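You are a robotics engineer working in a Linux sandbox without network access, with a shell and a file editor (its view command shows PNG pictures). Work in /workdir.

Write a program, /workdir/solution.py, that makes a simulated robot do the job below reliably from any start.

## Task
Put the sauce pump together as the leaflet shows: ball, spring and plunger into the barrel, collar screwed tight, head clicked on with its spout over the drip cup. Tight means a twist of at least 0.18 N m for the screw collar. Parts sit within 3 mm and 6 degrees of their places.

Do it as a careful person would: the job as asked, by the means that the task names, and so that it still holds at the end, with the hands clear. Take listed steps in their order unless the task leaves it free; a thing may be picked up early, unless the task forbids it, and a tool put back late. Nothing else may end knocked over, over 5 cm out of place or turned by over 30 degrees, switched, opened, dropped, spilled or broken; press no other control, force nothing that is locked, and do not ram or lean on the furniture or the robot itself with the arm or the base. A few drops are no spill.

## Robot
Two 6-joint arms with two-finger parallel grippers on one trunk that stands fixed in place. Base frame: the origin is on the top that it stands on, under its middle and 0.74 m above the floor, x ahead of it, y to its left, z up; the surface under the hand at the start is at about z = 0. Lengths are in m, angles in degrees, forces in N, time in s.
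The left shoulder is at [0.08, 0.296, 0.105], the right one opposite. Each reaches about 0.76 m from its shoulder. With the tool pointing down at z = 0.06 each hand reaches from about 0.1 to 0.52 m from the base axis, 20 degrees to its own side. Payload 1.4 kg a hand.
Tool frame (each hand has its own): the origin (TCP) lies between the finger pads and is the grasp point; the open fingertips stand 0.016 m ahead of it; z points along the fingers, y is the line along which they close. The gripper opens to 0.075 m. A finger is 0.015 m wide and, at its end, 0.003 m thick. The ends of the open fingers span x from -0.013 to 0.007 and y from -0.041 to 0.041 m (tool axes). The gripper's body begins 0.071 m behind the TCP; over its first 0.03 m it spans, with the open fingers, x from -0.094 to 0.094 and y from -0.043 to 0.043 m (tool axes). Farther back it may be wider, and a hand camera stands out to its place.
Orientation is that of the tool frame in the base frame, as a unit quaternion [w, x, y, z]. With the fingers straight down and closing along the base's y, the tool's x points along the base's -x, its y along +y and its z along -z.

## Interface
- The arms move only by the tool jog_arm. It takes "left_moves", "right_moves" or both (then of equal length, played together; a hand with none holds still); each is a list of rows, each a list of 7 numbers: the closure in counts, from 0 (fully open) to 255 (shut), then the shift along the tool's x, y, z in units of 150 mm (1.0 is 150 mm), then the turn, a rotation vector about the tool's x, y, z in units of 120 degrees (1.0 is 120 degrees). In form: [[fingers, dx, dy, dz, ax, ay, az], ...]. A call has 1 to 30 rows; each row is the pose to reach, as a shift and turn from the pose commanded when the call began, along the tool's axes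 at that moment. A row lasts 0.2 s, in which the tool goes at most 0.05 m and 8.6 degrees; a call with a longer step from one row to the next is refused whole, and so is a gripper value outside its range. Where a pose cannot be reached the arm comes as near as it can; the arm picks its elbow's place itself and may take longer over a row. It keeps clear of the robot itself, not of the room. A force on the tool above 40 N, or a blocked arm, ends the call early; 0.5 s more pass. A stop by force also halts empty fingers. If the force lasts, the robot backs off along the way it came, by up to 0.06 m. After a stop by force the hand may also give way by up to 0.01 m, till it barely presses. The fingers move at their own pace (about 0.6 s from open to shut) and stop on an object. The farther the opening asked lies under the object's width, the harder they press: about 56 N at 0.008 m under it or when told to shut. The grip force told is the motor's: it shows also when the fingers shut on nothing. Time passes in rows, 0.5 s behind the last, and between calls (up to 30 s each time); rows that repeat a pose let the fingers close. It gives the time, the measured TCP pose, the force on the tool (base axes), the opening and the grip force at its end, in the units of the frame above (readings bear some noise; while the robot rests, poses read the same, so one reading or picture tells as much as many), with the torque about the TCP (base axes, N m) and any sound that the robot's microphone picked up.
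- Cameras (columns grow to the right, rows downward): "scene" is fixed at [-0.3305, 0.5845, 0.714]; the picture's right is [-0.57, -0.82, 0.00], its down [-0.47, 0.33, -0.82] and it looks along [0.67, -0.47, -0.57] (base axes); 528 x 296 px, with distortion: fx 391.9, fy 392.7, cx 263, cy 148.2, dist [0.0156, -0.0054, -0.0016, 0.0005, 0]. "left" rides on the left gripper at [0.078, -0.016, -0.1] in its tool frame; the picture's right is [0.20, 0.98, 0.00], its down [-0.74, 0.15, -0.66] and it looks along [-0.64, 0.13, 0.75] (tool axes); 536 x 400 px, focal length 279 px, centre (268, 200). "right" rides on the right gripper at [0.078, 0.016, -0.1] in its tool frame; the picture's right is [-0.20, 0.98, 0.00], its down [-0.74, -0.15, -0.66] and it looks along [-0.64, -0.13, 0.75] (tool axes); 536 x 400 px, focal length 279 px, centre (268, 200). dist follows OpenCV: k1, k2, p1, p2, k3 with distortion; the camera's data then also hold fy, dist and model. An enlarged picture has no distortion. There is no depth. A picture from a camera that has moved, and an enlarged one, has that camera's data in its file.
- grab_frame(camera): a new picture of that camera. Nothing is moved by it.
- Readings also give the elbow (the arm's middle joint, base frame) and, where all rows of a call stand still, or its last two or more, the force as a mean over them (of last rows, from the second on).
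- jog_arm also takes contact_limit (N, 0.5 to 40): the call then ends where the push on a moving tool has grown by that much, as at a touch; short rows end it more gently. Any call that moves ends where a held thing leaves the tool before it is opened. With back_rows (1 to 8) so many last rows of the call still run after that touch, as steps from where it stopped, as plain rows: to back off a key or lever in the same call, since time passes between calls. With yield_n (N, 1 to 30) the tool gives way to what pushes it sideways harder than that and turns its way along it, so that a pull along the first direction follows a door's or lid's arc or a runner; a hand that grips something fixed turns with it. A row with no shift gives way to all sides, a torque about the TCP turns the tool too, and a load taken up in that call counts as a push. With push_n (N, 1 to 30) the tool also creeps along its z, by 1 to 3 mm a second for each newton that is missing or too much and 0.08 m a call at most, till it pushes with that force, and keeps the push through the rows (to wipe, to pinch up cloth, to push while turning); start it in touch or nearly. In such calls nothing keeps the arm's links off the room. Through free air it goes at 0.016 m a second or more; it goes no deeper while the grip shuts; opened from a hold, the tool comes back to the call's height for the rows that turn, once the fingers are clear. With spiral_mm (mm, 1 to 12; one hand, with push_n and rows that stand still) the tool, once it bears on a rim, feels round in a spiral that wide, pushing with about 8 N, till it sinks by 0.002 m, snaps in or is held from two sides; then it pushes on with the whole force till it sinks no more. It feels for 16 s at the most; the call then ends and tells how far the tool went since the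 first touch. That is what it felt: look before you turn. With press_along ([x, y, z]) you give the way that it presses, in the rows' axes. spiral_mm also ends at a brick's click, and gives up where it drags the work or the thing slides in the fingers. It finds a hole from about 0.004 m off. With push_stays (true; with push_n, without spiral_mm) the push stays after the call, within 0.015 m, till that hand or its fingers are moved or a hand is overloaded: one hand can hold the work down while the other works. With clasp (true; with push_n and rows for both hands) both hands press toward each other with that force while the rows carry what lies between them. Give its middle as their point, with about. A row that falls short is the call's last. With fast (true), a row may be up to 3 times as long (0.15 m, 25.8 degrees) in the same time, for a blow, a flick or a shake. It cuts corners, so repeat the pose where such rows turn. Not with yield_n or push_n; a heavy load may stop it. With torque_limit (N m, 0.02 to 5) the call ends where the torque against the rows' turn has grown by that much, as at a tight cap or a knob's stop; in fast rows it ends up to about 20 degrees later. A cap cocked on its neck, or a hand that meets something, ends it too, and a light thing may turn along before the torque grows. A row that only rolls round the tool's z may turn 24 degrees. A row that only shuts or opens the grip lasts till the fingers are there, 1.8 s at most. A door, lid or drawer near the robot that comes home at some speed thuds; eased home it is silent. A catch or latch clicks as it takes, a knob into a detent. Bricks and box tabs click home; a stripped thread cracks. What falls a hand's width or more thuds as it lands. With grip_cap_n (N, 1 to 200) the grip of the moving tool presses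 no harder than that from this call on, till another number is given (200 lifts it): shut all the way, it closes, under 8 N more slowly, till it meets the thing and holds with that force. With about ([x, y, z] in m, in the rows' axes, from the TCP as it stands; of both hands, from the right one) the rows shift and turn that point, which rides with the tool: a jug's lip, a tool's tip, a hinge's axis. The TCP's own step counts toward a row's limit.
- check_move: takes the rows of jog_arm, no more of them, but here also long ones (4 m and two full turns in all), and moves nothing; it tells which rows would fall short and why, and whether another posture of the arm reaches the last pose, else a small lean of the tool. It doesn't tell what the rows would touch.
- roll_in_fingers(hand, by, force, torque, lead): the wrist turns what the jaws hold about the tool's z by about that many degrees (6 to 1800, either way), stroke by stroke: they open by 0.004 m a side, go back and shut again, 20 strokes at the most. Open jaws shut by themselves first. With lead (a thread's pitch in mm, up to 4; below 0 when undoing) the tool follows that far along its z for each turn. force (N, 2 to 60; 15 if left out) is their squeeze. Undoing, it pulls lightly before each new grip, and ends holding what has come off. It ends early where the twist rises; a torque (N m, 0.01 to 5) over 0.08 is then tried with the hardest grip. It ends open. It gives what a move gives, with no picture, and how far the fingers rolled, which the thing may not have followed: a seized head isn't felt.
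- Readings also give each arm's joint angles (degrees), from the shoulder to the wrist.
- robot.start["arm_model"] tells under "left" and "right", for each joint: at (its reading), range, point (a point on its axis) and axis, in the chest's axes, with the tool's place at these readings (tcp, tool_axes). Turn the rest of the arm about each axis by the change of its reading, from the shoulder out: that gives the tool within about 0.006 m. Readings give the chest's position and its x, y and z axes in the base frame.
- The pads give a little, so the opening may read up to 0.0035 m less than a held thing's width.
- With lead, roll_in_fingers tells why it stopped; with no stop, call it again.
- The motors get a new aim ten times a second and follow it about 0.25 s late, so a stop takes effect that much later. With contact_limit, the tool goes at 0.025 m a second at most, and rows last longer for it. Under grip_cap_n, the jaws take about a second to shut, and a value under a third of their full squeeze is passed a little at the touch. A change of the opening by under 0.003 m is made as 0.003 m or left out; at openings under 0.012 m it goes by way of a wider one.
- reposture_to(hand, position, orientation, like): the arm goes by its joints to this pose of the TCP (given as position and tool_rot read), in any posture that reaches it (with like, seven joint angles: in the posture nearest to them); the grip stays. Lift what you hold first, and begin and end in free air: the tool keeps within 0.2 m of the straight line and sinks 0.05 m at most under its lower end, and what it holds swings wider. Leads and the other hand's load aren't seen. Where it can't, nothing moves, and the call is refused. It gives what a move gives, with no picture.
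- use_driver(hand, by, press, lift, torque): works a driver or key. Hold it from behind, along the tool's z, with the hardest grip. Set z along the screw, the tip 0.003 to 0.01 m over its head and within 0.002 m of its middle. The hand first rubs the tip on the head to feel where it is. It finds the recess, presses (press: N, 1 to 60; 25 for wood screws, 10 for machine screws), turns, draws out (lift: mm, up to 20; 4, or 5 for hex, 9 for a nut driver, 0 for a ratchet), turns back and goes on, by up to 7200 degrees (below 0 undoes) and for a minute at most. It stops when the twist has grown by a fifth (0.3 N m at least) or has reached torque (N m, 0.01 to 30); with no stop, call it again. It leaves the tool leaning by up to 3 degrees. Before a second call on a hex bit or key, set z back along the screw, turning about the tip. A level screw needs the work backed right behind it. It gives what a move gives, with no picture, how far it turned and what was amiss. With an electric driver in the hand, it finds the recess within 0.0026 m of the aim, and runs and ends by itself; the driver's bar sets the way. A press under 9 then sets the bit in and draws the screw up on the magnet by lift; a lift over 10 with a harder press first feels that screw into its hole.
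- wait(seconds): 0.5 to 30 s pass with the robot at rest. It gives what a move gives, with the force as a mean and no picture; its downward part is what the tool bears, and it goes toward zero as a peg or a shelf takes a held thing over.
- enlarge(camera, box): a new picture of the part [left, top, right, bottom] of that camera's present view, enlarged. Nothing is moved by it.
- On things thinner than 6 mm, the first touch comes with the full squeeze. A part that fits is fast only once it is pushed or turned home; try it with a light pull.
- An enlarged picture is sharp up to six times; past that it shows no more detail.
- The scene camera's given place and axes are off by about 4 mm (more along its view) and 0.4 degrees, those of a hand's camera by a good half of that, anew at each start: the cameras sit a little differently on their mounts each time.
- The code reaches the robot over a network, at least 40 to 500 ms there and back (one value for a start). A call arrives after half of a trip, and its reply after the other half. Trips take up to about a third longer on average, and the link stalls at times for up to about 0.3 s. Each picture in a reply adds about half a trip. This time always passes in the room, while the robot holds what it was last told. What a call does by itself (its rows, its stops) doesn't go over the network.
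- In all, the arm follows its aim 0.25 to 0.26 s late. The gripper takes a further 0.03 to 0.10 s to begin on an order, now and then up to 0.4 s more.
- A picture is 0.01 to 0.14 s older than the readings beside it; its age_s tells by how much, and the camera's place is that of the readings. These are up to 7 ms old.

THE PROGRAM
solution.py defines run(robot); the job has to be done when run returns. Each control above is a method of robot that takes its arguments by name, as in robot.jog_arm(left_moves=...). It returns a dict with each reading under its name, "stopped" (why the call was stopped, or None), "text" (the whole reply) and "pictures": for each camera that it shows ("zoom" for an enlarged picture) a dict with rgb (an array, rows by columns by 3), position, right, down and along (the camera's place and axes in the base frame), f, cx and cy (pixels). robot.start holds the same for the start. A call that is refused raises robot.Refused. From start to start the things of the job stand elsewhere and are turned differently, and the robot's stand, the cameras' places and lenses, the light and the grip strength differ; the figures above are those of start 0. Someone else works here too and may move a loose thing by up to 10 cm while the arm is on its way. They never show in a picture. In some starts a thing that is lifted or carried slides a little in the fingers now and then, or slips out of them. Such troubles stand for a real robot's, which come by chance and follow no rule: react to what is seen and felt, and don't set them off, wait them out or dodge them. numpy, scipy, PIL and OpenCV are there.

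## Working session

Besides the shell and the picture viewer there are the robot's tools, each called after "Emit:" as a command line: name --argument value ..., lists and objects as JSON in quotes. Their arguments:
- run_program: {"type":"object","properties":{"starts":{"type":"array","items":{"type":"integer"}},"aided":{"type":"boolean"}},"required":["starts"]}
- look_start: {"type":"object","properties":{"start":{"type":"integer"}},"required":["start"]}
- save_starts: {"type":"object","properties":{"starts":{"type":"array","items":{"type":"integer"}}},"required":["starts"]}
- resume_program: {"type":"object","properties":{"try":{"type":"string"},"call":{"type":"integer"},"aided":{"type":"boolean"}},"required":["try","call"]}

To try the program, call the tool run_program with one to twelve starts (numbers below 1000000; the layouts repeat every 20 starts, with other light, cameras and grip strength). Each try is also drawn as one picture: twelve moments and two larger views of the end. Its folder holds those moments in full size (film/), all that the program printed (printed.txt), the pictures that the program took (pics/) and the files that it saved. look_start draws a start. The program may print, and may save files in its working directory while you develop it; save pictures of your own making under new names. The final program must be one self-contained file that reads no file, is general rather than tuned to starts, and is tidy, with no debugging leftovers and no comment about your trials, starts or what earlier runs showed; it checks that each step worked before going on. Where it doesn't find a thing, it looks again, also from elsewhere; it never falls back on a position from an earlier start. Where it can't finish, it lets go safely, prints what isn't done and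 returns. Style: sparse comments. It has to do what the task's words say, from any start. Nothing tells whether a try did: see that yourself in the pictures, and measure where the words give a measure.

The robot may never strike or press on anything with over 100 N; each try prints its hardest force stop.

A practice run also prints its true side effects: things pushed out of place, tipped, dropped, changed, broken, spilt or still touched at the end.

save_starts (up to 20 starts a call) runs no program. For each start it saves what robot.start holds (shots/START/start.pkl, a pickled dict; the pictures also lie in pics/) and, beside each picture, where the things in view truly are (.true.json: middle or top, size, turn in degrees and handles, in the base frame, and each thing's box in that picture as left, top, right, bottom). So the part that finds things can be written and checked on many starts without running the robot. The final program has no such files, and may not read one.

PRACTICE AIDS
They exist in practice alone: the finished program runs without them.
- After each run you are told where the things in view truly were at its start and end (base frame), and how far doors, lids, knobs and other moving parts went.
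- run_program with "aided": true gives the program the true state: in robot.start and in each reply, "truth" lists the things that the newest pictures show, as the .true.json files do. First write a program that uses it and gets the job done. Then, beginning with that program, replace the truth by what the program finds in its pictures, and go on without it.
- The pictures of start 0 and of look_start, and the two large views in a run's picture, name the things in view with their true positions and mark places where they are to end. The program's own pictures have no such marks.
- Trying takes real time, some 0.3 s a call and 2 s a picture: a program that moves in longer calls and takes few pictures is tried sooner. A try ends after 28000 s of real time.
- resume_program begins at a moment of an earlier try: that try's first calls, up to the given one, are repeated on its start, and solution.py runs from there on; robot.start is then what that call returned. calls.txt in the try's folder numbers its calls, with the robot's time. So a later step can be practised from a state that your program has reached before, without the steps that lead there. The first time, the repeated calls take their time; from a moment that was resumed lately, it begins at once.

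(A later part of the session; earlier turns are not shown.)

```bash
cd /workdir && cat src/i_job.py
```

```text
# ---------------------------------------------------------------- handling the parts

class Place:
    """Where a part goes: into a mouth of its host, by some depth.

    The other heights count from the seat: where the part enters, where it can no longer fall beside,
    and where the hand stops. The run-up begins above the entry. A part that goes over the stem
    has the height of its hole.
    """

    def __init__(self, host, mouth, depth, entry, caught, stop, play=0.6, hole=0, run_up=22):
        self.host, self.mouth = host, np.array(mouth) * MM
        self.depth, self.entry, self.caught, self.stop, self.play, self.hole, self.run_up = (
            np.array([depth, entry, caught, stop, play, hole, run_up]) * MM)


PLACES = {
    "lid": Place("jar", (0, 0, 108), 8, entry=8, caught=3.5, stop=-7),
    "barrel": Place("lid", (0, 0, 34), 105, entry=105, caught=80, stop=-3, play=1),
    "ball": Place("barrel", (0, 0, 119), 113, entry=117, caught=125, stop=117, play=1.5),
    "spring": Place("barrel", (0, 0, 119), 107, entry=107, caught=92, stop=74, play=1),
    "plunger": Place("barrel", (0, 0, 119), 47, entry=47, caught=22, stop=-2, play=1),
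    "collar": Place("barrel", (0, 0, 119), 29, entry=95, caught=13.5, stop=3, hole=33),
    "ring": Place("collar", (0, 0, 36), 0, entry=59, caught=40, stop=6, hole=3),
    "head": Place("plunger", (0, 0, 113), 13.5, entry=13.5, caught=11.7, stop=0, hole=3),
    "cup": Place("jar", (0, -101.3, 11.7), 6.3, entry=6.5, caught=3, stop=-7, run_up=13),
}
SETTLED = Doubt(spread(0.8, 0.3, 0.15, 0.5))
CREEPING = np.array([0.3, 0.3, 0, 0.1, 0.1, 0.1])


def toppled(name, T):
    return name == "head" and lean(T) > 50 * DEG


def retreat(name, tool):
    """Where the hand goes after letting go. Over the cup, the spout is in the way."""
    return drawn(tool @ shift(0, 0, -0.025), -0.005 if name == "cup" else 0.018)


class Hands(Bench):
    """Takes parts and puts them in their places."""
    skew = np.zeros(2)

    def seat(self, name):
        """The pose in which the part belongs."""
        place = PLACES[name]
        mouth = apply(self.scene.poses[place.host], place.mouth)
        return pose(rz(heading(self.scene.poses["jar"][:3, 0])), mouth - place.depth * UP)

    def offset(self, name):
        """How far the part is beside and above its seat, and how far it is tilted and turned."""
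        T, seat = self.scene.poses[name], self.seat(name)
        T = max((T @ flip for flip in HANDLING[name].flips), key=lambda T: T[2, 2])
        if name == "ball":
            T = pose(p=apply(T, shape_of(name).middle) - shape_of(name).middle)
        step = between(turned_like(seat, T, HANDLING[name].period), T)
        return norm(step[:2]), step[2], norm(step[3:5]), abs(step[5])

    def plan(self, arms, name, start, goal, lift, travel):
        """The best move of one of the arms, or None."""
        handling, moves = BY_THE_SPOUT if toppled(name, start) else HANDLING[name], []
        for arm in arms:
            arm.refresh()
            room = self.room(arm, (*BOARDS, *self.built), (name,), alone=True)
            moves.append(plan_move(room, shape_of(name), handling, start, goal, lift, travel, self.skew))
        return min(filter(None, moves), key=lambda move: move.cost, default=None)

    def stages(self, name, near, attitudes=None):
        """Resting poses for the part on free spots of the bench, the nearest first."""
        shape, relief = shape_of(name), self.scene.relief(name)
        lying = {"barrel": 88, "plunger": 93, "spring": 90}
        attitudes = attitudes or (leaning(lying[name], 45) if name in lying else turns(45, 360 if name == "head" else 45))
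        places = np.array(list(itertools.product(np.arange(0.18, 0.45, 0.035), np.arange(-0.4, 0.41, 0.035))))
        others = self.scene.bodies(name, *BOARDS) + self.berths()
        for place, R in itertools.product(places[np.argsort(norm(places - near[:2, 3], axis=1))], attitudes):
            T = self.scene.resting(name, R, place[None], relief)[0]
            if np.ptp(relief(apply(T, shape.skin * 1.2))) == 0 and gap(apply(T, shape.skin), others, 0.04) >= 0.035:
                yield T

    def grasp(self, name, move):
        arm, scene, handling = move.arm, self.scene, move.handling
        near, standoff = (name, *BOARDS, *self.built), min(STANDOFF, move.lift)
        scene.poses[name] = move.start
        self.park(self.other(arm))
        if arm.width > move.opening + 3 * MM:
            if self.room(arm).clearance(arm.q, move.opening) < 4 * MM:
                self.park(arm)
            arm.fingers(move.opening)
        self.travel(arm, arm.joints(drawn(move.start @ move.take, standoff)), near)
        if arm.width < move.opening - 3 * MM:
            arm.fingers(move.opening)
        shot, fixed = self.shoot(arm, self.points(name)), [other for other in self.landmarks() if other != name]
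        scene.adjust([shot], {}, (2, 1.5, 1), fixed)
        doubt = Doubt(spread(2.5, 0.7, 2, 3), 30 if name == "spring" else 0.01)
        scene.refit([shot], name, doubt)
        scene.adjust([shot], {name: doubt}, (1, 0.7, 0.5), fixed)
        if scene.share(name) < SURE:
            self.refute(name)
            raise Setback(f"the {name} is not where it was")
        tool = turned_like(scene.poses[name], move.start, handling.period) @ move.take
        q = arm.joints(tool)
        if joint_room(q) < 0 or self.room(arm, near).clearance(q, move.opening) < 0:
            raise Setback(f"the {name} needs another grasp")
        try:
            for share in (0.85, 0.5):
                arm.slide(drawn(tool, share * standoff))
            for share in (0.34, 0.2, 0.09, 0):
                if norm(arm.step(drawn(tool, share * standoff), handling.pad)) > 8 * MM:
                    raise Setback(f"the fingers do not get round the {name}")
            arm.held, arm.handling = name, handling
            arm.fingers(0, handling.squeeze)
            self.feel(arm)
        except Setback:
            arm.held, arm.opening = None, move.opening
            arm.relax()
            self.back_off(arm, name, drawn(arm.tool(), standoff))
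            self.lose(name)
            raise
        arm.grip = inv(arm.tool()) @ scene.poses[name]
        arm.grip[1, 3] -= apply(arm.grip, apply(move.take, handling.pad))[1]

    def feel(self, arm):
        if not arm.holding():
            raise Setback(f"the fingers do not hold the {arm.held}")

    def let_go(self, arm):
        name, handling = arm.held, arm.handling
        self.scene.poses[name] = arm.tool() @ arm.grip
        arm.relax()
        arm.fingers(max(arm.width, handling.width) + min(handling.spare))
        arm.held = None
        self.back_off(arm, name, retreat(name, arm.tool()))

    def set_down(self, arm, *stages):
        """Lays the held part down at the first stage that the hand can reach."""
        name, handling = arm.held, arm.handling
        near = (*BOARDS, *self.built)
        room = self.room(arm, near)
        as_held = [R @ arm.load()[0][1][:3, :3] for R in turns(45)]
        for stage in itertools.chain(stages, self.stages(name, arm.tool()), self.stages(name, arm.tool(), as_held)):
            for above, R in itertools.product((0, 6 * MM), turns(360 // handling.copies)):
                tool = raised(stage, above) @ pose(R) @ inv(arm.grip)
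                if rate(room, [(raised(tool, height), handling.width + 0.01) for height in (0, STANDOFF)]):
                    self.travel(arm, arm.joints(raised(tool, STANDOFF)), near)
                    arm.slide(raised(tool, 15 * MM))
                    for height in np.array([10, 6, 3, 0, -3]) * MM:
                        arm.step(raised(tool, height), handling.pad, CREEPING)
                    return self.let_go(arm)
        raise Setback(f"there is no place to lay the {name} down")

    def fit_pump(self, shots, reaches, **others):
        pump = {name: FLAT if name == "jar" else SETTLED for name in self.built if name not in HIDDEN}
        if "plunger" in pump:
            pump["plunger"] = Doubt(spread(0.5, 1, 2, 0.1), pivot=(0, 0, 0.015))
        self.scene.adjust(shots, {**pump, **others}, reaches, BOARDS)
        self.verify_pump(0.45)

    def verify_pump(self, share):
        good, seen = sum(self.scene.support[name] for name in self.built if name not in HIDDEN)
        if good < share * seen:
            self.lose("jar")
            raise Setback("the pump is not where it was")

    def sight(self, arm, name, slips):
        """Measures the held part against the pump with both cameras; slips tell how far it may have slid, in mm."""
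        scene = self.scene
        self.feel(arm)
        scene.poses[name] = arm.tool() @ arm.grip
        upper = [self.points(name, low=0.06)] if name in ("barrel", "plunger") else []
        shots = [self.shoot(arm, self.joint_region(name), *upper), self.shoot(self.other(arm), self.joint_region(name))]
        self.fit_pump(shots, (2, 1.5, 1))
        tool, fits = arm.tool(), []
        for slip in slips:
            scene.poses[name] = tool @ arm.grip
            slip *= 0.45 if name == "ball" else 1
            doubt = Doubt(np.r_[np.array([slip, 0.3 + slip / 5, slip]) * MM, np.array([0.4, 2, 0.4]) * slip * DEG],
                          20 * slip if name == "spring" else 0.01, tool[:3, :3], apply(inv(arm.grip), HANDLING[name].pad))
            fits.append((scene.refit(shots, name, doubt), scene.poses[name], doubt))
            if fits[-1][0] > 0.7:
                break
        _, scene.poses[name], doubt = max(fits, key=lambda fit: fit[0])
        self.fit_pump(shots, (1, 0.7, 0.5), **{name: doubt})
        if scene.share(name) < SEEN:
            raise Setback(f"the {name} has shifted in the fingers")
        arm.grip = inv(arm.tool()) @ scene.poses[name]

    def joint_region(self, name, depth=0.025):
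        """Points round the part's lower end and what lies beneath it."""
        low = self.points(name, high=0.03)
        return np.vstack([low, low - min(depth, low[:, 2].min()) * UP])

    def bring(self, name, move):
        """Carries the part over its place and has the other hand's camera watch."""
        arm, watcher, place = move.arm, self.other(move.arm), PLACES[name]
        move.attitude = self.upright(name, move)
        self.travel(arm, arm.joints(self.tool_at(name, move, place.entry + place.run_up)), (*BOARDS, *self.built))
        way = [self.tool_at(name, move, height) for height in np.linspace(place.entry, place.stop, 3)]
        sweep = [body for q in map(arm.joints, way + [retreat(name, way[-1])]) if q is not None for body in arm.bodies(q)]
        self.scene.poses[name] = arm.tool() @ arm.grip
        own_view = unit(self.scene.poses[name][:3, 3] - (arm.tool() @ arm.mount)[:3, 3])
        q = self.viewpoint(watcher, self.joint_region(name, 0.07), (name, *self.built), 22 * DEG, [own_view], sweep)
        if q is not None:
            self.travel(watcher, q)
        self.sight(arm, name, (3, 7, 12))
        if name == "lid":
            # A bare jar that has slid along itself still shows many of its edges.
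            self.verify_pump(0.63)

    def upright(self, name, move):
        """The tool's orientation in which the part stands as it should."""
        grip = move.arm.grip
        return (turned_like(self.seat(name), move.goal @ move.put @ grip, HANDLING[name].period) @ inv(grip))[:3, :3]

    def lead(self, name, move, height):
        """The point of the held part that has to keep to the way in, and where it belongs at that height."""
        place, seat = PLACES[name], self.seat(name)[:3, 3]
        along = place.hole or max(0, place.entry - height)
        if place.hole:
            stem = self.scene.poses["plunger"]
            top = apply(stem, (0, 0, 0.105))
            share = np.clip((seat[2] + height + along - top[2] + 0.045) / 0.03, 0, 1) if name == "collar" else 1
            level = min(seat[2] + height + along, top[2])
            seat[:2] += share * (top + stem[:3, 2] * (level - top[2]) - seat)[:2]
        return apply(move.arm.grip, (0, 0, along)), seat + (height + along) * UP

    def tool_at(self, name, move, height):
        point, goal = self.lead(name, move, height)
        return pose(move.attitude, goal - move.attitude @ point)

    def step(self, name, move, height, gains=STEERING):
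        return move.arm.step(self.tool_at(name, move, height), self.lead(name, move, height)[0], gains)

    def line_up(self, name, move, level):
        """Brings the part just above that height. The joints only steer finely while they keep moving one way."""
        arm, place = move.arm, PLACES[name]
        for _ in range(3):
            move.attitude = self.upright(name, move)
            for share in (1, 0.68):
                T = self.tool_at(name, move, level + share * place.run_up)
                if joint_room(arm.joints(T)) > 0:
                    arm.slide(T, 0.005)
            for share in (0.55, 0.43, 0.32):
                self.step(name, move, level + share * place.run_up)
            self.sight(arm, name, (1.2, 5))
            if norm(between(pose(move.attitude), pose(self.upright(name, move)))) < 1.5 * DEG:
                for share in (0.23, 0.14, 0.07, 0.02):
                    if norm(self.step(name, move, level + share * place.run_up)[:2]) < place.play and share < 0.2:
                        return

    def lower(self, name, move, level):
        """Goes straight down from that height until something is in the way; returns the height reached."""
        height, reached, stop = level + 1 * MM, level + 5 * MM, PLACES[name].stop
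        while True:
            height = max(stop, height - (2.5 * MM if height > level - 8 * MM else 5 * MM))
            before, reached = reached, height - self.step(name, move, height, CREEPING)[2]
            if height == stop or reached - height > (8 if before - reached < 1.5 * MM else 13) * MM:
                return reached

    def wiggle(self, name, move, level):
        """Feels round for the way in with a light push."""
        arm, T = move.arm, self.tool_at(name, move, level - 4 * MM)
        offsets = np.vstack([circle(3 * MM, 0, 6), circle(5.5 * MM, 0, 9), np.zeros((2, 3))])
        path = [arm.joints(shift(*offset) @ T) for offset in offsets]
        if min(map(joint_room, path)) > 0:
            arm.send([q + arm.trim for q in path])

    def insert(self, name, move):
        level, caught = PLACES[name].entry, PLACES[name].caught
        for _ in range(3):
            self.line_up(name, move, level)
            level = self.lower(name, move, level)
            if level >= caught:
                self.wiggle(name, move, level)
                level = self.lower(name, move, level - 3 * MM)
            if level < caught:
                return
            move.arm.relax()
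        raise Setback(f"the {name} does not go in")
```

```bash
cd /workdir && cat src/j_run.py
```

```text
# ---------------------------------------------------------------- the job

PITCH = 3.2 * MM
TIGHT = 0.4
LIFT = 0.045
ATTEMPTS = 7


class Job(Hands):
    def __init__(self, robot):
        super().__init__(robot)
        self.tight, self.mishaps = False, Counter()

    def choose(self, name):
        """A move that takes the part to its place, or else to a stage from where it can be; and that stage."""
        place, start = PLACES[name], self.scene.poses[name]
        stop = max(place.stop, 0)
        goal, travel = raised(self.seat(name), stop), place.entry + place.run_up - stop
        beside, above, _, _ = self.offset(name)
        lift = max(place.entry + place.run_up - above, place.run_up) if beside < 0.02 else LIFT
        takers = [arm for arm in self.arms
                  if any(self.plan([arm], name, start, start @ flip, lift, 0) for flip in HANDLING[name].flips)]
        if takers and toppled(name, start):
            for stage in self.righting_stages(start):
                move = self.plan(takers, name, start, stage, lift, STANDOFF)
                if move:
                    return move, stage
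        elif takers:
            luckier, other = sorted(self.arms, key=lambda arm: self.mishaps[arm])
            for arms in [self.arms] if self.mishaps[other] < self.mishaps[luckier] + 2 else [[luckier], [other]]:
                move = self.plan(arms, name, start, goal, lift, travel)
                if move:
                    return move, None
                for stage in itertools.islice(self.stages(name, start), 0, 600, 7):
                    if self.plan(arms, name, stage, goal, LIFT, travel):
                        move = self.plan(takers, name, start, stage, lift, STANDOFF)
                        if move:
                            return move, stage
        self.refute(name)
        raise Setback(f"no grasp serves for the {name}")

    def righting_stages(self, start):
        """Stages from which the toppled head falls a quarter turn nearer to upright, and then roomier ones as it lies."""
        for tilt in (0, 22) if lean(start) < 130 * DEG else (108,):
            attitudes = [R @ ry(side * tilt * DEG) for R in turns(30) for side in (1, -1)]
            yield from itertools.islice(self.stages("head", start, attitudes), 0, 170, 5)
        as_it_lies = [R @ start[:3, :3] for R in turns(45)]
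        yield from itertools.islice(self.stages("head", shift(0.33, 0.7 * start[1, 3], 0), as_it_lies), 0, 200, 3)

    def carry(self, name):
        move, stage = self.choose(name)
        arm = move.arm
        try:
            self.grasp(name, move)
        except Setback:
            self.mishaps[arm] += 1
            raise
        arm.slide(raised(arm.tool(), move.lift), 0.004)
        self.feel(arm)
        if stage is not None:
            return self.set_down(arm, stage)
        self.bring(name, move)
        self.insert(name, move)
        if name == "head":
            self.press(move)
        self.let_go(arm)
        self.check(name, 0.01 if name == "collar" else 0)

    def check(self, name, height=0, afresh=False):
        """Looks whether the part is at that height over its seat; it counts as lost if it is not seen there."""
        scene = self.scene
        released = scene.poses[name]
        scene.poses[name] = expected = turned_like(raised(self.seat(name), height), released)
        if name == "head":
            scene.poses[name] = expected = self.seat(name)
        points = self.points(name, low={"barrel": 0.1, "plunger": 0.06}.get(name, -1))
        doubt = Doubt(spread(1.2, 2.5, 2, 3), {"spring": 90, "head": 15}.get(name, 0.01))
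        for dip in (15, 28, 40) if name in HIDDEN else (25, 40) if afresh else (0, 25):
            shots = self.look(points, [name], dip * DEG) if dip else [self.shoot(arm, points) for arm in self.arms]
            scene.poses[name] = expected
            self.fit_pump(shots, (2, 1.5, 1))
            scene.refit(shots, name, doubt)
            self.fit_pump(shots, (1, 0.7, 0.5), **{name: doubt})
            if scene.share(name) > HIDDEN.get(name, SURE):
                return
        scene.poses[name] = released
        self.lose(name)

    def press(self, move):
        """Pushes the held head straight down until it clicks."""
        arm = move.arm
        q, point = arm.joints(self.tool_at("head", move, 0)), apply(arm.grip, (0, 0, 0.01))
        for force in (4, 8, 12, 16, 20, 24, 28, 32, 35):
            arm.send([arm.pressing(q, force, point)] * 2)
            if any(sound in str(arm.reply.get("heard")) for sound in ("snap", "click")):
                break
        arm.send([arm.pressing(q, share * force, point) for share in (0.8, 0.6, 0.4, 0.2, 0, 0)])

    def settle_head(self):
        """Turns the head on the stem until its spout is over the cup's seat, and presses it home."""
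        move = self.plan(self.arms, "head", self.scene.poses["head"], self.seat("head"), STANDOFF, 0)
        if not move:
            raise Setback("no grasp serves to turn the head")
        self.grasp("head", move)
        arm, T = move.arm, self.scene.poses["head"]
        move.attitude = self.upright("head", move)
        arm.follow([arm.joints(P @ inv(arm.grip)) for P in line(T, self.seat("head"), angle=3 * DEG)])
        self.press(move)
        self.let_go(arm)
        self.check("head")

    def plan_strokes(self):
        """The arm, the tilt and the azimuths that give the longest strokes on the collar."""
        handling, options = HANDLING["collar"], []
        ends = [shift(*T[:3, 3]) for T in (self.scene.poses["collar"], self.seat("collar"))]
        for arm, tilt in itertools.product(self.arms, np.array([32, 26, 38, 20]) * DEG):
            arm.refresh()
            room = self.room(arm, (*self.built, "collar"), alone=True)

            def serves(azimuth):
                grasp = handling.grasp(azimuth, tilt)
                return rate(room, [(T @ grasp, width) for T in ends for width in (handling.width, WIDEST)])

            bearing = heading(ends[0][:3, 3] - SHOULDER[arm.hand])
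            back, ahead = (list(itertools.takewhile(serves, bearing + way * np.arange(0, 56, 5) * DEG)) for way in (1, -1))
            options.append((arm, tilt, back[::-1] + ahead[1:]))
        best = max(options, key=lambda option: len(option[2]))
        if len(best[2]) < 7:
            raise Setback("there is no room to turn the collar")
        return best

    def screw(self):
        """Turns the collar down stroke by stroke. The light grip slips long before anything could strip."""
        arm, tilt, azimuths = self.plan_strokes()
        handling, seat, height = HANDLING["collar"], self.seat("collar")[:3, 3], self.offset("collar")[1]
        opening, drop = WIDEST - 2 * MM, PITCH * (azimuths[0] - azimuths[1]) / (2 * np.pi)

        def tool(azimuth):
            return shift(*seat + max(height, 0) * UP) @ handling.grasp(azimuth, tilt)

        def swing_to(start, end):
            arm.follow([arm.joints(tool(a)) for a in np.linspace(start, end, 2 + int(abs(end - start) / (7 * DEG)))])

        middle = at = azimuths[len(azimuths) // 2]
        self.park(self.other(arm))
        self.travel(arm, arm.joints(tool(at) @ shift(0, 0, -0.04)), (*self.built, "collar"))
        arm.fingers(opening)
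        arm.handling, self.tight, snug = handling, False, False
        try:
            arm.slide(tool(at))
            while not self.tight and height > -2 * PITCH:
                swing_to(at, azimuths[0])
                arm.step(tool(azimuths[1]), handling.pad)
                arm.fingers(0, 15)
                if not arm.holding():
                    raise Setback("the fingers do not hold the collar")
                # Near the seat the twist is read at every step, for the fingers roll off a collar that stays behind.
                for part in np.array_split(azimuths[2:], len(azimuths) - 2 if snug or height < 2 * MM else 3):
                    arm.send([arm.pressing(arm.joints(tool(a)), 4, handling.pad) for a in part])
                    at, height = part[-1], height - drop * len(part)
                    self.tight = arm.torque[2] > TIGHT
                    if self.tight or arm.width < handling.width - 3.5 * MM or not snug and arm.torque[2] > TIGHT / 2:
                        snug = True
                        break
                arm.relax()
                arm.fingers(opening)
            swing_to(at, middle)
        finally:
            arm.opening = opening
            arm.relax()
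            self.back_off(arm, "collar", arm.tool() @ shift(0, 0, -0.04))
            self.check("collar", max(height, 0))

    def on_pump(self, name):
        """Whether the part has been caught by its place, if not yet made fast."""
        if name not in self.scene.poses:
            return False
        beside, above, tilt, _ = self.offset(name)
        return beside < 5 * MM and above < PLACES[name].caught and tilt < 9 * DEG

    def seated(self, name):
        if name not in self.scene.poses:
            return False
        beside, above, tilt, turn = self.offset(name)
        slack = 2.5 if name in HIDDEN else 1
        return max(beside / (5 * MM), abs(above) / (2.5 * MM), tilt / (4.5 * DEG), turn / (3.5 * DEG)) < slack

    def find_pump(self):
        if "jar" in self.lost:
            before = self.lost["jar"]
            self.find("jar", [before])
            for part in set(self.built[1:]) & set(self.scene.poses):
                self.scene.poses[part] = self.scene.poses["jar"] @ inv(before) @ self.scene.poses[part]

    def advance(self, name):
        """Does the next thing that the part needs."""
        self.find_pump()
        if name in self.lost:
            self.find(name, [self.seat(name), self.lost[name]])
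        elif self.done(name):
            self.check(name, afresh=True)
        elif name == "collar" and self.on_pump(name):
            self.screw()
        elif name == "head" and self.on_pump(name):
            self.settle_head()
        else:
            self.carry(name)

    def recover(self):
        """Frees the hands after a setback. What may be caught by the pump is left there, the rest is laid down."""
        for arm in self.arms:
            name = arm.held
            if name:
                arm.relax()
                self.scene.poses[name] = arm.tool() @ arm.grip
                if "jar" in self.lost:
                    caught = False
                elif arm.holding():
                    caught = name not in HIDDEN and self.on_pump(name)
                else:
                    caught = self.offset(name)[0] < 0.04
                if caught or arm.width < 4 * MM:
                    self.let_go(arm)
                else:
                    self.mishaps[arm] += 2
                    self.lose(name)
                    self.back_off(arm, name, raised(arm.tool(), 0.03))
                    self.find_pump()
                    self.set_down(arm)
                self.lose(name)
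                self.park(arm)

    def done(self, name):
        hands_free = not any(arm.held for arm in self.arms)
        return hands_free and "jar" not in self.lost and self.seated(name) and (self.tight or name != "collar")

    def install(self, name, action):
        """Begins with the action, and goes on until the part is in its place."""
        setbacks, self.mishaps = 0, Counter()
        for _ in range(2 * ATTEMPTS):
            try:
                self.recover()
                action(name)
                if self.done(name):
                    return self.built.append(name)
            except (Setback, self.robot.Refused) as trouble:
                print(f"Setback: {trouble}")
                setbacks += 1
                self.skew = self.scene.rng.uniform(-1, 1, 2) * (7.5 * DEG, 3 * DEG)
                if setbacks == ATTEMPTS:
                    break
            action = self.advance
        raise Setback(f"the {name} could not be put in its place")

    def assemble(self):
        for name in PARTS:
            self.install(name, self.advance)
        # These two move at a touch, so they get a last look.
        for name in ("head", "cup"):
            self.built.remove(name)
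            self.install(name, partial(self.check, afresh=True))

    def withdraw(self):
        """Lets go of everything and takes the hands clear."""
        for action in [self.recover] * 3 + [partial(self.park, arm) for arm in self.arms]:
            try:
                action()
            except (Setback, self.robot.Refused) as trouble:
                print(f"Setback: {trouble}")


def run(robot):
    job = Job(robot)
    try:
        job.take_stock()
        job.assemble()
    except (Setback, robot.Refused) as trouble:
        print(f"Giving up: {trouble}")
    job.withdraw()
    missing = [name for name in PARTS if name not in job.built]
    print("Not done: " + ", ".join(missing) if missing else "The pump is together.")
```

```bash
cd /workdir && cat src/e_scene.py
```

```text
# ---------------------------------------------------------------- the things on the bench

BOARDS = ("left board", "right board")
PARTS = ("lid", "barrel", "ball", "spring", "plunger", "collar", "ring", "head", "cup")
RESTS = {"barrel": ("left board", (42, 60.5, 9.5), 0.05), "plunger": ("left board", (-42, 60.5, 21), 0.05),
         "ball": ("right board", (0, 80, 20), 0.4)}
BENCH = np.array([[0.08, -0.52], [0.54, 0.52]])
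LOOSE = Doubt(spread(3, 2.5, 5, 5))
FLAT = Doubt(spread(3, 0.1, 0.05, 3))
ADRIFT = Doubt(spread(8, 0.1, 0.05, 3))
LEVEL = np.eye(6)[[0, 1, 5]]


def turns(step, span=360):
    return [rz(a * DEG) for a in range(0, span, step)]


def leaning(tilt, step, span=360):
    return [R @ ry(tilt * DEG) for R in turns(step, span)]


UPRIGHT = [np.eye(3)]
ON_ITS_SIDE = [R @ rx(8.5 * DEG) @ ry(side * 81 * DEG) for R in turns(12) for side in (1, -1)]
ATTITUDES = {
    "left board": [rz(a * DEG) for a in range(-120, -59, 6)],
    "right board": [rz(a * DEG) for a in range(-120, -59, 6)],
    "leaflet": [rz(a * DEG) for a in range(-105, -74, 3)],
    "jar": turns(6),
    "lid": turns(10, 90) + [R @ S for R in leaning(9, 45) for S in turns(15, 90)],
    "barrel": UPRIGHT + leaning(21, 30) + leaning(88, 8),
    "ball": UPRIGHT,
    "spring": UPRIGHT + leaning(90, 20, 180),
    "plunger": UPRIGHT + leaning(93, 10),
    "collar": UPRIGHT + leaning(17, 45) + leaning(90, 20),
    "ring": UPRIGHT + leaning(30, 45) + leaning(90, 45, 180),
    "head": turns(10) + ON_ITS_SIDE + leaning(180, 12),
    "cup": UPRIGHT + leaning(22, 45) + leaning(100, 20),
}


def area_round(T, reach):
    return np.clip(T[:2, 3] + [[-reach], [reach]], *BENCH)


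def within(area, point):
    return bool(((area[0] <= point[:2]) & (point[:2] <= area[1])).all())


def placed(edges, T):
    return np.c_[apply(T, edges[:, :3]), edges[:, 3:6] @ T[:3, :3].T, edges[:, 6:]]


def snap(samples, shape, T, doubt, reaches):
    """Fits one thing to the nearest edges; returns its pose and the share of its edges that are there."""
    prior, moved = doubt.knowledge(shape, T), np.zeros(6)
    for reach in reaches:
        matches = [Match(image, edges, T, reach * MM) for image, edges in samples if len(edges) > 3]
        step, _ = robust_step(prior, moved, [(np.arange(6), match.slopes(T[:3, 3]), match) for match in matches])
        T, moved = twisted(T, step), moved + step
    good, seen = sum((match.tally for match in matches), np.zeros(2))
    return T, good / (seen + 8)


class Scene:
    """The poses of the things, and the fitting that keeps them up to date."""

    def __init__(self):
        self.poses, self.support, self.refuted = {}, {}, defaultdict(list)
        self.rng = np.random.default_rng(0)

    def bodies(self, *without):
        return [(shape_of(name), T) for name, T in self.poses.items() if name not in without]

    def share(self, name):
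        """The share of the thing's edges that its last fit found."""
        good, seen = self.support[name]
        return good / (seen + 5)

    def relief(self, name):
        """A function that gives the height of what the thing could lie on."""
        heights, corner = np.zeros((700, 400), np.float32), np.array([-0.1, -0.7])
        ground = [(solid, self.poses[other]) for other in (*BOARDS, "jar", "lid") if other in self.poses
                  for solid in shape_of(other).solids if solid.opaque and name in PARTS and other != name]
        for points in sorted((apply(T, solid.corners) for solid, T in ground), key=lambda points: points[:, 2].max()):
            hull = cv2.convexHull(((points[:, :2] - corner) / 0.002).round().astype(np.int32))
            cv2.fillConvexPoly(heights, hull, float(points[:, 2].max()))

        def height(points):
            cells = np.clip(((points[..., :2] - corner) / 0.002).round().astype(int), 0, (399, 699))
            return heights[cells[..., 1], cells[..., 0]]
        return height

    @staticmethod
    def resting(name, R, places, relief):
        """The poses in which the thing, turned by R, rests with its middle over the places."""
        shape = shape_of(name)
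        points = shape.skin @ R.T
        points = points[points[:, 2] < points[:, 2].min() + 9 * MM]
        points = points[np.argsort(points[:, 2])][::1 + len(points) // 40]
        places = places - (R @ shape.middle)[:2]
        heights = (relief(places[:, None] + points[:, :2]) - points[:, 2]).max(1)
        return pose(np.broadcast_to(R, (len(places), 3, 3)), np.c_[places, heights])

    def fits_in(self, name, T):
        return name not in PARTS or gap(apply(T, shape_of(name).skin), self.bodies(name), 0.005) > -4 * MM

    def polish(self, images, name, T, doubt, blurs, count=200):
        """The likeliest pose near T."""
        shape = shape_of(name)
        step = climb(lambda steps, blur: likeness(images, shape, doubt.moved(shape, T, steps), blur, 100),
                     doubt.deviation, np.array(blurs) * MM, self.rng, count)
        return doubt.moved(shape, T, step)

    def samples(self, images, name, T):
        """Each image with the edge samples that it should show of the thing at T."""
        bodies = self.bodies(name) + [(shape_of(name), T)]
        return [(image, image.visible_edges(shape_of(name), T, bodies)) for image in images]

    def best_fit(self, shape, T, doubt, samples, tries):
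        """The best of many poses round T, and its share; samples is a function of the pose."""
        visible = [(image, edges[:130].astype(np.float32)) for image, edges in samples(T)]

        def merit(steps, blur):
            poses = doubt.moved(shape, T, steps)
            return sum(image.evidence(shape, poses, blur, edges)[0] * len(edges) for image, edges in visible) / 300

        steps, starts = self.rng.normal(size=(2500, 7)) * doubt.deviation * 1.3, [np.zeros(7)]
        steps = steps[np.argsort(-merit(steps, 1.5 * MM))]
        marks = doubt.moved(shape, T, steps)[:, :3] @ np.c_[shape.edges[:8, :3], np.ones(8)].T
        while len(steps) and len(starts) <= tries:
            starts.append(steps[0] + climb(lambda more, blur: merit(steps[0] + more, blur), doubt.deviation / 3,
                                           np.array([1.5, 1, 0.7]) * MM, self.rng, 150))
            apart = abs(marks - marks[0]).max((1, 2)) > 3 * MM
            steps, marks = steps[apart], marks[apart]
        found = [snap(samples(P), shape, P, doubt, (1.5, 1, 0.7, 0.5)) for P in doubt.moved(shape, T, np.array(starts))]
        tolls = ((starts / doubt.deviation)[:, :6] ** 2).sum(1) / np.clip(sum(len(edges) for _, edges in samples(T)), 100, 500)
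        return found[np.argmax([share for _, share in found] - tolls)]

    def refit(self, shots, name, doubt):
        """Fits a thing afresh round its believed pose; returns the share of its edges found."""
        samples = partial(self.samples, [image for shot in shots for image in shot.images], name)
        self.poses[name], share = self.best_fit(shape_of(name), self.poses[name], doubt, samples, 8)
        return share

    def register(self, shot, names):
        """Moves the shot's camera so that the things meet their edges."""
        view, samples = Shape(), []
        for image in shot.images:
            edges = [placed(image.visible_edges(shape_of(name), self.poses[name], self.bodies()), self.poses[name])
                     for name in names]
            samples.append((image, self.rng.permutation(np.vstack([view.edges, *edges]))))
        view.edges = np.vstack([edges for _, edges in samples])
        if len(view.edges) > 40:
            view.middle, view.radius = view.edges[:, :3].mean(0), 0.3
            doubt = Doubt(spread(2.5, 2.5, 1, 1), pivot=shot.camera[:3, 3])
            T, _ = self.best_fit(view, np.eye(4), doubt, lambda _: samples, 4)
            shot.camera = inv(T) @ shot.camera

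    def candidates(self, images, name, area, count):
        """The likeliest resting poses within the area, well apart from each other."""
        shape, relief = shape_of(name), self.relief(name)
        step = np.clip(shape.radius / 7, 4 * MM, 12 * MM)
        places = np.stack(np.meshgrid(*(np.arange(*ends, step) for ends in np.transpose(area))), -1).reshape(-1, 2)
        poses, merits = np.zeros((0, 4, 4)), []
        for R, part in itertools.product(ATTITUDES[name], np.array_split(places, 1 + len(places) // 8000)):
            more = self.resting(name, R, part, relief)
            merits = np.r_[merits, likeness(images, shape, more, 1.2 * step, 16)]
            best = np.argsort(-merits)[:4000]
            poses, merits = np.vstack([poses, more])[best], merits[best]
        poses = poses[np.argsort(-likeness(images, shape, poses, step, 100))]
        found = []
        marks = poses[:, :3, :3] @ shape.corners[::5].T + poses[:, :3, 3:]
        marks = np.c_[marks.min(2), marks.max(2), poses[:, :3, 2] * 0.02, poses[:, :3, 1] * 0.02 * (name in ("jar", "head"))]
        while len(poses) and len(found) < count:
            if self.fits_in(name, poses[0]):
                found.append(poses[0])
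            apart = abs(marks - marks[0]).max(1) > 2.2 * step
            poses, marks = poses[apart], marks[apart]
        return found

    def search(self, shots, name, area=BENCH, hints=(), count=8):
        """The likeliest poses of the thing in the area, best first. The hints and its own rest get a head start."""
        shape, wide = shape_of(name), [shot.images[0] for shot in shots]
        images = [image for shot in shots for image in shot.images]
        doubt = Doubt(spread(3, 2.5, 6, 5), 90 if name == "spring" else 0.01) if name in PARTS else ADRIFT
        starts = [(self.polish(wide, name, T, doubt, (5, 4, 3, 2, 2, 1.5)), 0) for T in self.candidates(wide, name, area, count)]
        starts += [(T, 0.05) for T in hints if within(area, apply(T, shape.middle))]
        if name in RESTS:
            board, place, bonus = RESTS[name]
            rest = self.poses[board] @ pose(p=np.array(place) * MM)
            starts += [(rest, bonus)] * within(area, rest[:3, 3])
        found = []
        for start, bonus in starts:
            T, share = snap(self.samples(images, name, start), shape, start, doubt, (3, 2, 1.5, 1))
            doubts = sum(norm(apply(T, shape.middle) - point) < 0.02 for point in self.refuted[name])
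            found.append((share + likeness(wide, shape, T[None], 1.5 * MM, 400)[0] + bonus - 0.15 * doubts, T))
        return [T for _, T in sorted(found, key=lambda item: -item[0])]

    def adjust(self, shots, free, reaches, fixed=(), learn=False):
        """Fits the free things (name: doubt), the shots and the arms' errors to the edges in the pictures."""
        arms = list({shot.arm.hand: shot.arm for shot in shots}.values())
        sizes = [len(arm.errors) for arm in arms] + [6] * (len(shots) + len(free))
        ends = np.cumsum(sizes)
        slot = {key: np.arange(end - size, end) for key, size, end in zip([*arms, *shots, *free], sizes, ends)}
        prior = np.zeros((ends[-1], ends[-1]))
        for key, at in slot.items():
            prior[np.ix_(at, at)] = (free[key].knowledge(shape_of(key), self.poses[key]) if key in free
                                     else key.knowledge)
        moved = np.zeros(ends[-1])
        for shot in shots:
            shot.residue = between(shot.arm.true_camera(shot.reading, shot.q), shot.camera)
            moved[slot[shot]], moved[slot[shot.arm]] = shot.residue, shot.arm.errors - shot.arm.expected
        names, samples = [*free, *fixed], {}
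        for round_, reach in enumerate(np.array(reaches) * MM):
            terms, tally = [], {name: np.zeros(2) for name in names}
            for shot in shots:
                chain = shot.arm.sensitivity(shot.reading, shot.q)
                for image, name in itertools.product(shot.images, names):
                    T = self.poses[name]
                    if round_ % 3 == 0:
                        samples[image, name] = image.visible_edges(shape_of(name), T, self.bodies())
                    if len(samples[image, name]) > 3:
                        match = Match(image, samples[image, name], T, reach)
                        J = -match.slopes(shot.camera[:3, 3])
                        J, at = np.c_[J @ chain, J], np.r_[slot[shot.arm], slot[shot]]
                        if name in free:
                            J, at = np.c_[J, match.slopes(T[:3, 3])], np.r_[at, slot[name]]
                        terms.append((at, J, match))
                        tally[name] += match.tally
            step, H = robust_step(prior, moved, terms)
            moved += step
            for arm in arms:
                arm.errors = arm.errors + step[slot[arm]]
            for shot in shots:
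                shot.residue = moved[slot[shot]]
                shot.place()
            for name in free:
                self.poses[name] = twisted(self.poses[name], step[slot[name]])
        self.support.update(tally)
        for arm in arms:
            arm.refresh()
            if learn:
                arm.expected, arm.knowledge = arm.errors, inv(inv(H)[np.ix_(slot[arm], slot[arm])])

    def find_board(self, shots, name):
        """Finds a board together with the gross errors of the wrist that looks at it."""
        arm, images, shape = shots[0].arm, [shot.images[0] for shot in shots], shape_of(name)
        gross = [9, 10, 11, 18]
        effects = {shot: arm.sensitivity(shot.reading, shot.q)[:, gross].T for shot in shots}
        area = [(0.18, 0.06), (0.42, 0.42)] if name == "left board" else [(0.18, -0.38), (0.42, 0.03)]
        found = []
        for T in self.candidates(images, name, area, 3):
            def merit(steps, blur):
                def seen_from(image):
                    camera = image.shot.camera
                    return camera @ inv(twisted(camera, steps[:, 3:] @ effects[image.shot])) @ boards

                boards = twisted(T, steps[:, :3] @ LEVEL)
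                return likeness(images, shape, seen_from, blur, 120)

            deviation = np.r_[0.015, 0.015, 4 * DEG, arm.DOUBT[gross] * 1.2]
            step = climb(merit, deviation, np.array([20, 16, 14, 12, 10, 8, 7, 6, 5, 4, 4]) * MM, self.rng, 600)
            found.append((merit(step[None], 4 * MM)[0], twisted(T, step[:3] @ LEVEL), step[3:]))
        _, self.poses[name], arm.errors[gross] = max(found, key=lambda item: item[0])
        for shot in shots:
            shot.place()
        self.adjust(shots, {name: ADRIFT}, (6, 4, 3, 2, 1.5))

    def join(self, left, right):
        """Brings what the right arm sees into line with what the left arm sees."""
        pivot = pose(p=right[0].arm.first_place)

        def merit(steps, blur):
            moves = twisted(pivot, steps @ LEVEL) @ inv(pivot)
            views = [(right, "jar", inv(moves)), (right, "left board", inv(moves)), (left, "right board", moves)]
            return sum(likeness([shot.images[0] for shot in shots], shape_of(name), move @ self.poses[name], blur, 150)
                       for shots, name, move in views)

        step = climb(merit, np.array([0.008, 0.008, 1.2 * DEG]), np.array([8, 7, 6, 5, 4, 3, 3]) * MM, self.rng) @ LEVEL
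        right[0].arm.errors[16:] += step
        self.poses["right board"] = twisted(pivot, step) @ inv(pivot) @ self.poses["right board"]
        for shot in right:
            shot.place()

    def calibrate(self, shots):
        """Finds the boards, the jar and the leaflet, and the errors of both arms."""
        left, right = ([shot for shot in shots if shot.arm.hand == hand] for hand in SIDE)
        for own in (left, right):
            own[0].arm.fit_mount(own)
            for shot in own:
                shot.place()
            own[0].arm.fit_grey(own)
            self.find_board(own, own[0].arm.hand + " board")
        self.poses["jar"] = self.search(left, "jar", [(0.15, -0.15), (0.4, 0.2)])[0]
        self.adjust(left, {"left board": FLAT, "jar": FLAT}, (4, 3, 2, 1.5))
        self.join(left, right)
        self.adjust(shots, dict.fromkeys(self.poses, FLAT), (4, 3, 2, 1.5, 1, 1))
        self.poses["leaflet"] = self.search(left, "leaflet", [(0.46, 0.1), (0.66, 0.5)], count=14)[0]
```

```bash
cd /workdir && cat src/f_arm.py u62.py ed.py dev.py build.py
```

```text
# ---------------------------------------------------------------- moving an arm

WIDEST = 0.075
STEERING = np.array([0.7, 0.7, 0.6, 0.35, 0.35, 0.35])


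class Arm(ArmModel):
    """Moves one soft arm by joint steps, making up for the friction in its joints."""
    PLAY = np.array([0.2, 0.55, 0.55, 0.5, 0.2, 0.25]) * DEG
    STIFFNESS = np.array([80, 80, 80, 10, 10, 10.0])

    def __init__(self, robot, hand):
        super().__init__(hand, robot.start)
        self.robot, self.opening = robot, WIDEST
        self.aim, self.trim = self.q.copy(), np.zeros(6)
        self.held, self.handling, self.grip = None, None, None

    def holding(self):
        return abs(self.width - self.handling.width) < 4.5 * MM

    def load(self):
        """The body that the hand holds, if any."""
        return [(shape_of(self.held), self.tool() @ self.grip)] if self.held else []

    def send(self, aims, **options):
        """Plays the commanded joint angles as rows."""
        closure = float(np.clip(255 * (1 - self.opening / WIDEST), 0, 255))
        poses, last = [], forward(self.hand, self.aim)
        for q in aims:
            poses += line(poses[-1] if poses else last, forward(self.hand, q), 0.045, 8 * DEG)
        for first in range(0, len(poses), 30):
            steps = [between(np.eye(4), inv(last) @ T) for T in poses[first:first + 30]]
            rows = [[closure, *(step / np.repeat([0.15, 120 * DEG], 3)).tolist()] for step in steps]
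            self.reply = self.robot.jog_arm(**{self.hand + "_moves": rows}, **options)
            self.read(self.reply)
            last = poses[first + len(rows) - 1]
            stalled = abs(joints_for(self.hand, last) - self.q).max() > (7 + norm(self.force)) * DEG
            if self.reply["stopped"] or stalled:
                self.aim, self.trim = self.q.copy(), np.zeros(6)
                raise Setback(f"the {self.hand} arm fell short: {self.reply['stopped'] or 'it is in its own way'}")
        self.aim = aims[-1]

    def follow(self, path):
        """Goes through the joint angles in free air, leading each joint by its play."""
        if any(q is None for q in path):
            raise Setback(f"the {self.hand} arm cannot reach")
        aims, previous = [], self.q
        for q in path:
            self.trim = np.clip(self.trim + 3 * (q - previous), -self.PLAY, self.PLAY)
            aims.append(q + self.trim)
            previous = q
        self.send(aims)
        self.trim = np.clip(self.aim - self.q, -self.PLAY, self.PLAY)
        self.aim = self.q + self.trim

    def path_to(self, T, length=0.008):
        """Joint angles along the straight line to the true pose T."""
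        self.refresh()
        path = [self.joints(P) for P in line(self.tool(), T, length, 4 * DEG)]
        if min(joint_room(q) for q in path) < 0:
            raise Setback(f"the {self.hand} arm cannot reach")
        return path

    def slide(self, T, length=0.008):
        self.follow(self.path_to(T, length))

    def step(self, T, point=(0, 0, 0), gains=STEERING):
        """One short step of a steady motion. Returns what the point misses by, which also trims the next step."""
        self.send([self.path_to(T)[-1] + self.trim])
        tool = self.tool()
        miss = np.r_[apply(T, point) - apply(tool, point), between(tool, T)[3:]]
        self.trim += np.linalg.solve(jacobian(self.frames(self.q), apply(tool, point)), gains * miss)
        return miss[:3]

    def pressing(self, q, force, point):
        """The command under which the point of the hand presses straight down with this force at q."""
        links = self.frames(q)
        return q - force * jacobian(links, apply(links[-1], point))[2] / self.STIFFNESS

    def relax(self):
        self.trim = np.zeros(6)
        self.send([self.q.copy()] * 2)

    def fingers(self, opening, force=None):
        self.opening = min(opening, WIDEST)
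        self.send([self.aim] * 2, **({"grip_cap_n": force} if force else {}))


from dev import *
# routes to and from the cup's seat
def cases(pattern):
    j=load_state(pattern); j.mishaps=Counter(); H=HANDLING['cup']; near=(*BOARDS,*j.built); home=j.scene.poses['cup']
    for arm in j.arms:
        o=j.other(arm); o.q=station(o.hand,*PARKED); o.reading=forward(o.hand,o.q); o.width=.075; o.refresh()
        j.scene.poses['cup']=home; m=j.plan([arm],'cup',home,j.seat('cup'),LIFT,.0195)
        if not m: continue
        arm.held='cup'; arm.grip=inv(m.take); a=arm.joints(raised(m.start@m.take,LIFT)); b=arm.joints(raised(m.goal,.0195)@m.put)
        yield arm.hand+' in',j.room(arm,near),a,b,.051,(shape_of('cup'),arm.grip)
        arm.held=None; room=j.room(arm,near,('cup',),alone=True); q=arm.joints(m.goal@m.put); w=.064
        least=np.minimum(room.margins(q,w)-2*MM,4*MM)
        path=list(itertools.takewhile(lambda q:joint_room(q)>0 and all(room.margins(q,w)>least),map(arm.joints,line(m.goal@m.put,retreat('cup',m.goal@m.put),.008))))
        j.scene.poses['cup']=m.goal
        yield arm.hand+' out%d'%len(path),j.room(arm),(path or [q])[-1],station(arm.hand,*PARKED),w,None
if __name__=='__main__':
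  for p in sys.argv[2:]:
    f=sorted(glob.glob(f'runs/{p}/state*_head.pkl'))[0]
    for tag,room,a,b,w,load in cases(f[5:]):
        out=[]
        for s in range(int(sys.argv[1])):
            t=time.process_time()
            try: r=len(route(room,a,b,w,load,np.random.default_rng(s)))
            except Setback: r='FAIL'
            out.append('%s/%.0fs'%(r,time.process_time()-t))
        print(p,tag,np.degrees(b if load else a).round().astype(int),'clear %.1f %.1f'%(room.clearance(a,w,load)*1000,room.clearance(b,w,load)*1000),*out,flush=True)
import os
def P(f): return f if os.path.exists(f) else f'/workdir/src/{f}.py'
def sub(f,a,b,n=1):
    f=P(f); s=open(f).read(); assert s.count(a)>=1,(f,a); open(f,'w').write(s.replace(a,b) if n==0 else s.replace(a,b,n))
def cut(f,a,b,new):
    f=P(f); s=open(f).read(); i=s.index(a); j=s.index(b,i+1) if b else len(s); open(f,'w').write(s[:i]+new+s[j:])
import os; os.environ['OPENBLAS_NUM_THREADS']='1'
import build,pickle,glob,time,sys
exec(compile(build.source(),'sol','exec'))
np.set_printoptions(precision=2,suppress=True,linewidth=170)
NAMES={'sauce pump jar':'jar','square pump lid':'lid','pump barrel':'barrel','valve ball':'ball','pump spring':'spring','pump plunger':'plunger','portion ring':'ring','drip cup':'cup','screw collar':'collar','spout head':'head','left pump board':'left board','right pump board':'right board','sauce pump leaflet':'leaflet'}
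def load(run):
    run=glob.glob(f'/workdir/runs/{run}')[0]; log=pickle.load(open(run+'/log.pkl','rb'))
    ids=sorted({os.path.basename(f).split('_')[0] for f in glob.glob(run+'/pics/*.png')},key=int)
    for i,(n,a,r) in zip(ids,[x for x in log if x[2]['pictures']]):
        for c,p in r['pictures'].items(): p['rgb']=cv2.imread(f'{run}/pics/{i}_{c}.png')[...,::-1].copy(); p['id']=int(i)
    return log
def truths(log):
    t={}
    for n,a,r in log:
        for x in r.get('truth',[]):
            if x['name'] in NAMES: t[NAMES[x['name']]]=x
    return t
def survey_shots(k):
    log=load(f'00[67]_start{k}'); arms={h:ArmModel(h,log[0][2]) for h in SIDE}; shots={h:[] for h in SIDE}
    for i,(n,a,r) in enumerate(log):
        if 'left_position' in r:
            for A in arms.values(): A.read(r)
        for h in SIDE:
            if h in r['pictures']: shots[h].append(Shot(arms[h],arms['left' if h=='right' else 'right'],r['pictures'][h]))
    return arms,shots,truths(log)
def offby(scene,name,t):
    T=scene.poses[name]; c=apply(T,shape_of(name).middle)
    return (c-t[name]['centre'])*1000, np.degrees(lean(T))-t[name]['tilt']
def draw(image,scene,names=None,scale=1,poses=None):
    im=cv2.resize(np.clip(np.exp(image.log)-25,0,255).astype(np.uint8)[...,::-1],None,fx=scale,fy=scale,interpolation=cv2.INTER_CUBIC); poses=poses or scene.poses
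    for n in names or poses:
        e=image.visible_edges(shape_of(n),poses[n],[(shape_of(k),T) for k,T in poses.items()])
        for u in (image.project(outline(e,poses[n],image.shot.camera[:3,3])[0])+.5)*scale-.5: cv2.circle(im,(int(u[0]*8),int(u[1]*8)),6,(0,255,0),-1,cv2.LINE_AA,3)
    return im[::-1,::-1].copy()
def show(ims,cols=4,scale=1):
    ims=list(ims)
    while len(ims)%cols: ims.append(np.zeros_like(ims[0]))
    cv2.imwrite('/workdir/v/a.png',cv2.resize(np.vstack([np.hstack(ims[i:i+cols]) for i in range(0,len(ims),cols)]),None,fx=scale,fy=scale,interpolation=cv2.INTER_AREA))
def run_shots(run):
    log=load(run); arms={h:ArmModel(h,log[0][2]) for h in SIDE}; shots=[]; last={}
    for i,(n,a,r) in enumerate(log):
        if 'left_position' in r:
            for A in arms.values(): A.read(r)
        for c,p in r['pictures'].items():
            h=a.get('camera',c)
            if h not in SIDE: continue
            if c=='zoom' and h in last and norm(last[h].reading[:3,3]-p['position'])<3e-4: last[h].images.append(Image(last[h],p)); last[h].images[-1].id=p['id']
            elif c!='zoom': last[h]=Shot(arms[h],arms['left' if h=='right' else 'right'],p); last[h].images[0].id=p['id']; shots.append(last[h])
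    return arms,shots,log
def plot(series,size=(900,150),lines=True,label=''):
    """series: list of (x,y,colours)"""
    W,H=size; im=np.full((H,W,3),255,np.uint8); X=np.concatenate([s[0] for s in series]); Y=np.concatenate([s[1] for s in series])
    x0,x1,y0,y1=X.min(),X.max()+1e-9,Y.min(),Y.max()+1e-9; f=lambda x,y:(int(40+(x-x0)/(x1-x0)*(W-50)),int(H-14-(y-y0)/(y1-y0)*(H-20)))
    def ticks(a,b,n):
        s=10**np.floor(np.log10((b-a)/n)); s*=[m for m in(1,2,5,10) if (b-a)/(s*m)<=n][0]; return np.arange(np.ceil(a/s)*s,b,s)
    for y in ticks(y0,y1,6): cv2.line(im,f(x0,y),f(x1,y),(215,)*3); cv2.putText(im,'%.3g'%round(y,6),(0,f(x0,y)[1]+3),0,.35,(0,0,0))
    for x in ticks(x0,x1,W//70): cv2.line(im,f(x,y0),f(x,y1),(215,)*3); cv2.putText(im,'%.3g'%round(x,6),(f(x,y0)[0]-8,H-2),0,.35,(0,0,0))
    for x,y,c in series:
        P=[f(a,b) for a,b in zip(x,y)]
        if lines: cv2.polylines(im,[np.array(P)],False,(150,)*3 if isinstance(c,list) else c)
        for i,p in enumerate(P): cv2.circle(im,p,2,c[i] if isinstance(c,list) else c,-1)
    cv2.putText(im,label,(45,12),0,.45,(0,100,0)); return im
def dumps(run,pattern='*'):
    run=glob.glob(f'/workdir/runs/{run}')[0]; log=pickle.load(open(run+'/log.pkl','rb'))
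    ids=sorted({os.path.basename(f).split('_')[0] for f in glob.glob(run+'/pics/*.png')},key=int); w=[(i,x) for i,x in enumerate(log) if x[2]['pictures']]
    n0=max(int(l.split()[0]) for l in open(run+'/calls.txt') if l.split() and l.split()[0].isdigit())-len(log)+1
    pics={i+n0:(k,x[2]['pictures']) for k,(i,x) in zip(ids[::-1],w[::-1])}
    def pic(n):
        k,P=pics[n]; (c,p),=P.items(); return {**p,'rgb':cv2.imread(f'{run}/pics/{k}_{c}.png')[...,::-1].copy()}
    for f in sorted(glob.glob(f'{run}/refit{pattern}.pkl')):
        d=pickle.load(open(f,'rb')); arms={}
        for a in d['arms']: A=Arm.__new__(Arm); A.__dict__.update(a); arms[A.hand]=A
        shots=[]
        for s in d['shots']:
            S=Shot(arms[s['hand']],arms['left' if s['hand']=='right' else 'right'],pic(s['images'][0][0])); S.q,S.width,S.residue=s['q'],s['width'],s['residue']; S.place()
            S.images+=[Image(S,pic(i[0])) for i in s['images'][1:]]; shots.append(S)
        sc=Scene(); sc.poses=d['poses']; D=Doubt.__new__(Doubt); D.__dict__.update(d['doubt'])
        yield type('D',(),dict(name=d['name'],scene=sc,shots=shots,truth=d['truth'],doubt=D,file=f[14:],images=[i for s in shots for i in s.images]))
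def load_state(pattern):
    import __main__; __main__.Doubt=Doubt
    st=pickle.load(open(glob.glob('/workdir/runs/'+pattern)[0],'rb')); job=Job.__new__(Job); job.__dict__.update(st['job']); job.scene=Scene(); job.scene.__dict__.update(st['scene']); job.arms=[]
    for d in st['arms']: a=Arm.__new__(Arm); a.__dict__.update(d); job.arms.append(a)
    job.truth=st['truth']; return job
import glob,sys,base64,zlib
def source(upto='z'):
    return ''.join(open(f).read() for f in sorted(glob.glob('/workdir/src/*.py')) if f.split('/')[-1][0]<=upto)
if __name__=='__main__':
    s=source().rstrip()+'\n'
    for extra in sys.argv[1:]:
        if extra.endswith('.pkl'): s+='\nSTATE=%r\n'%base64.b64encode(zlib.compress(open(extra,'rb').read())); print(extra)
        else: s+='\n\n'+open(extra).read()
    open('/workdir/solution.py','w').write(s); print(len(s.splitlines()),'lines')
```

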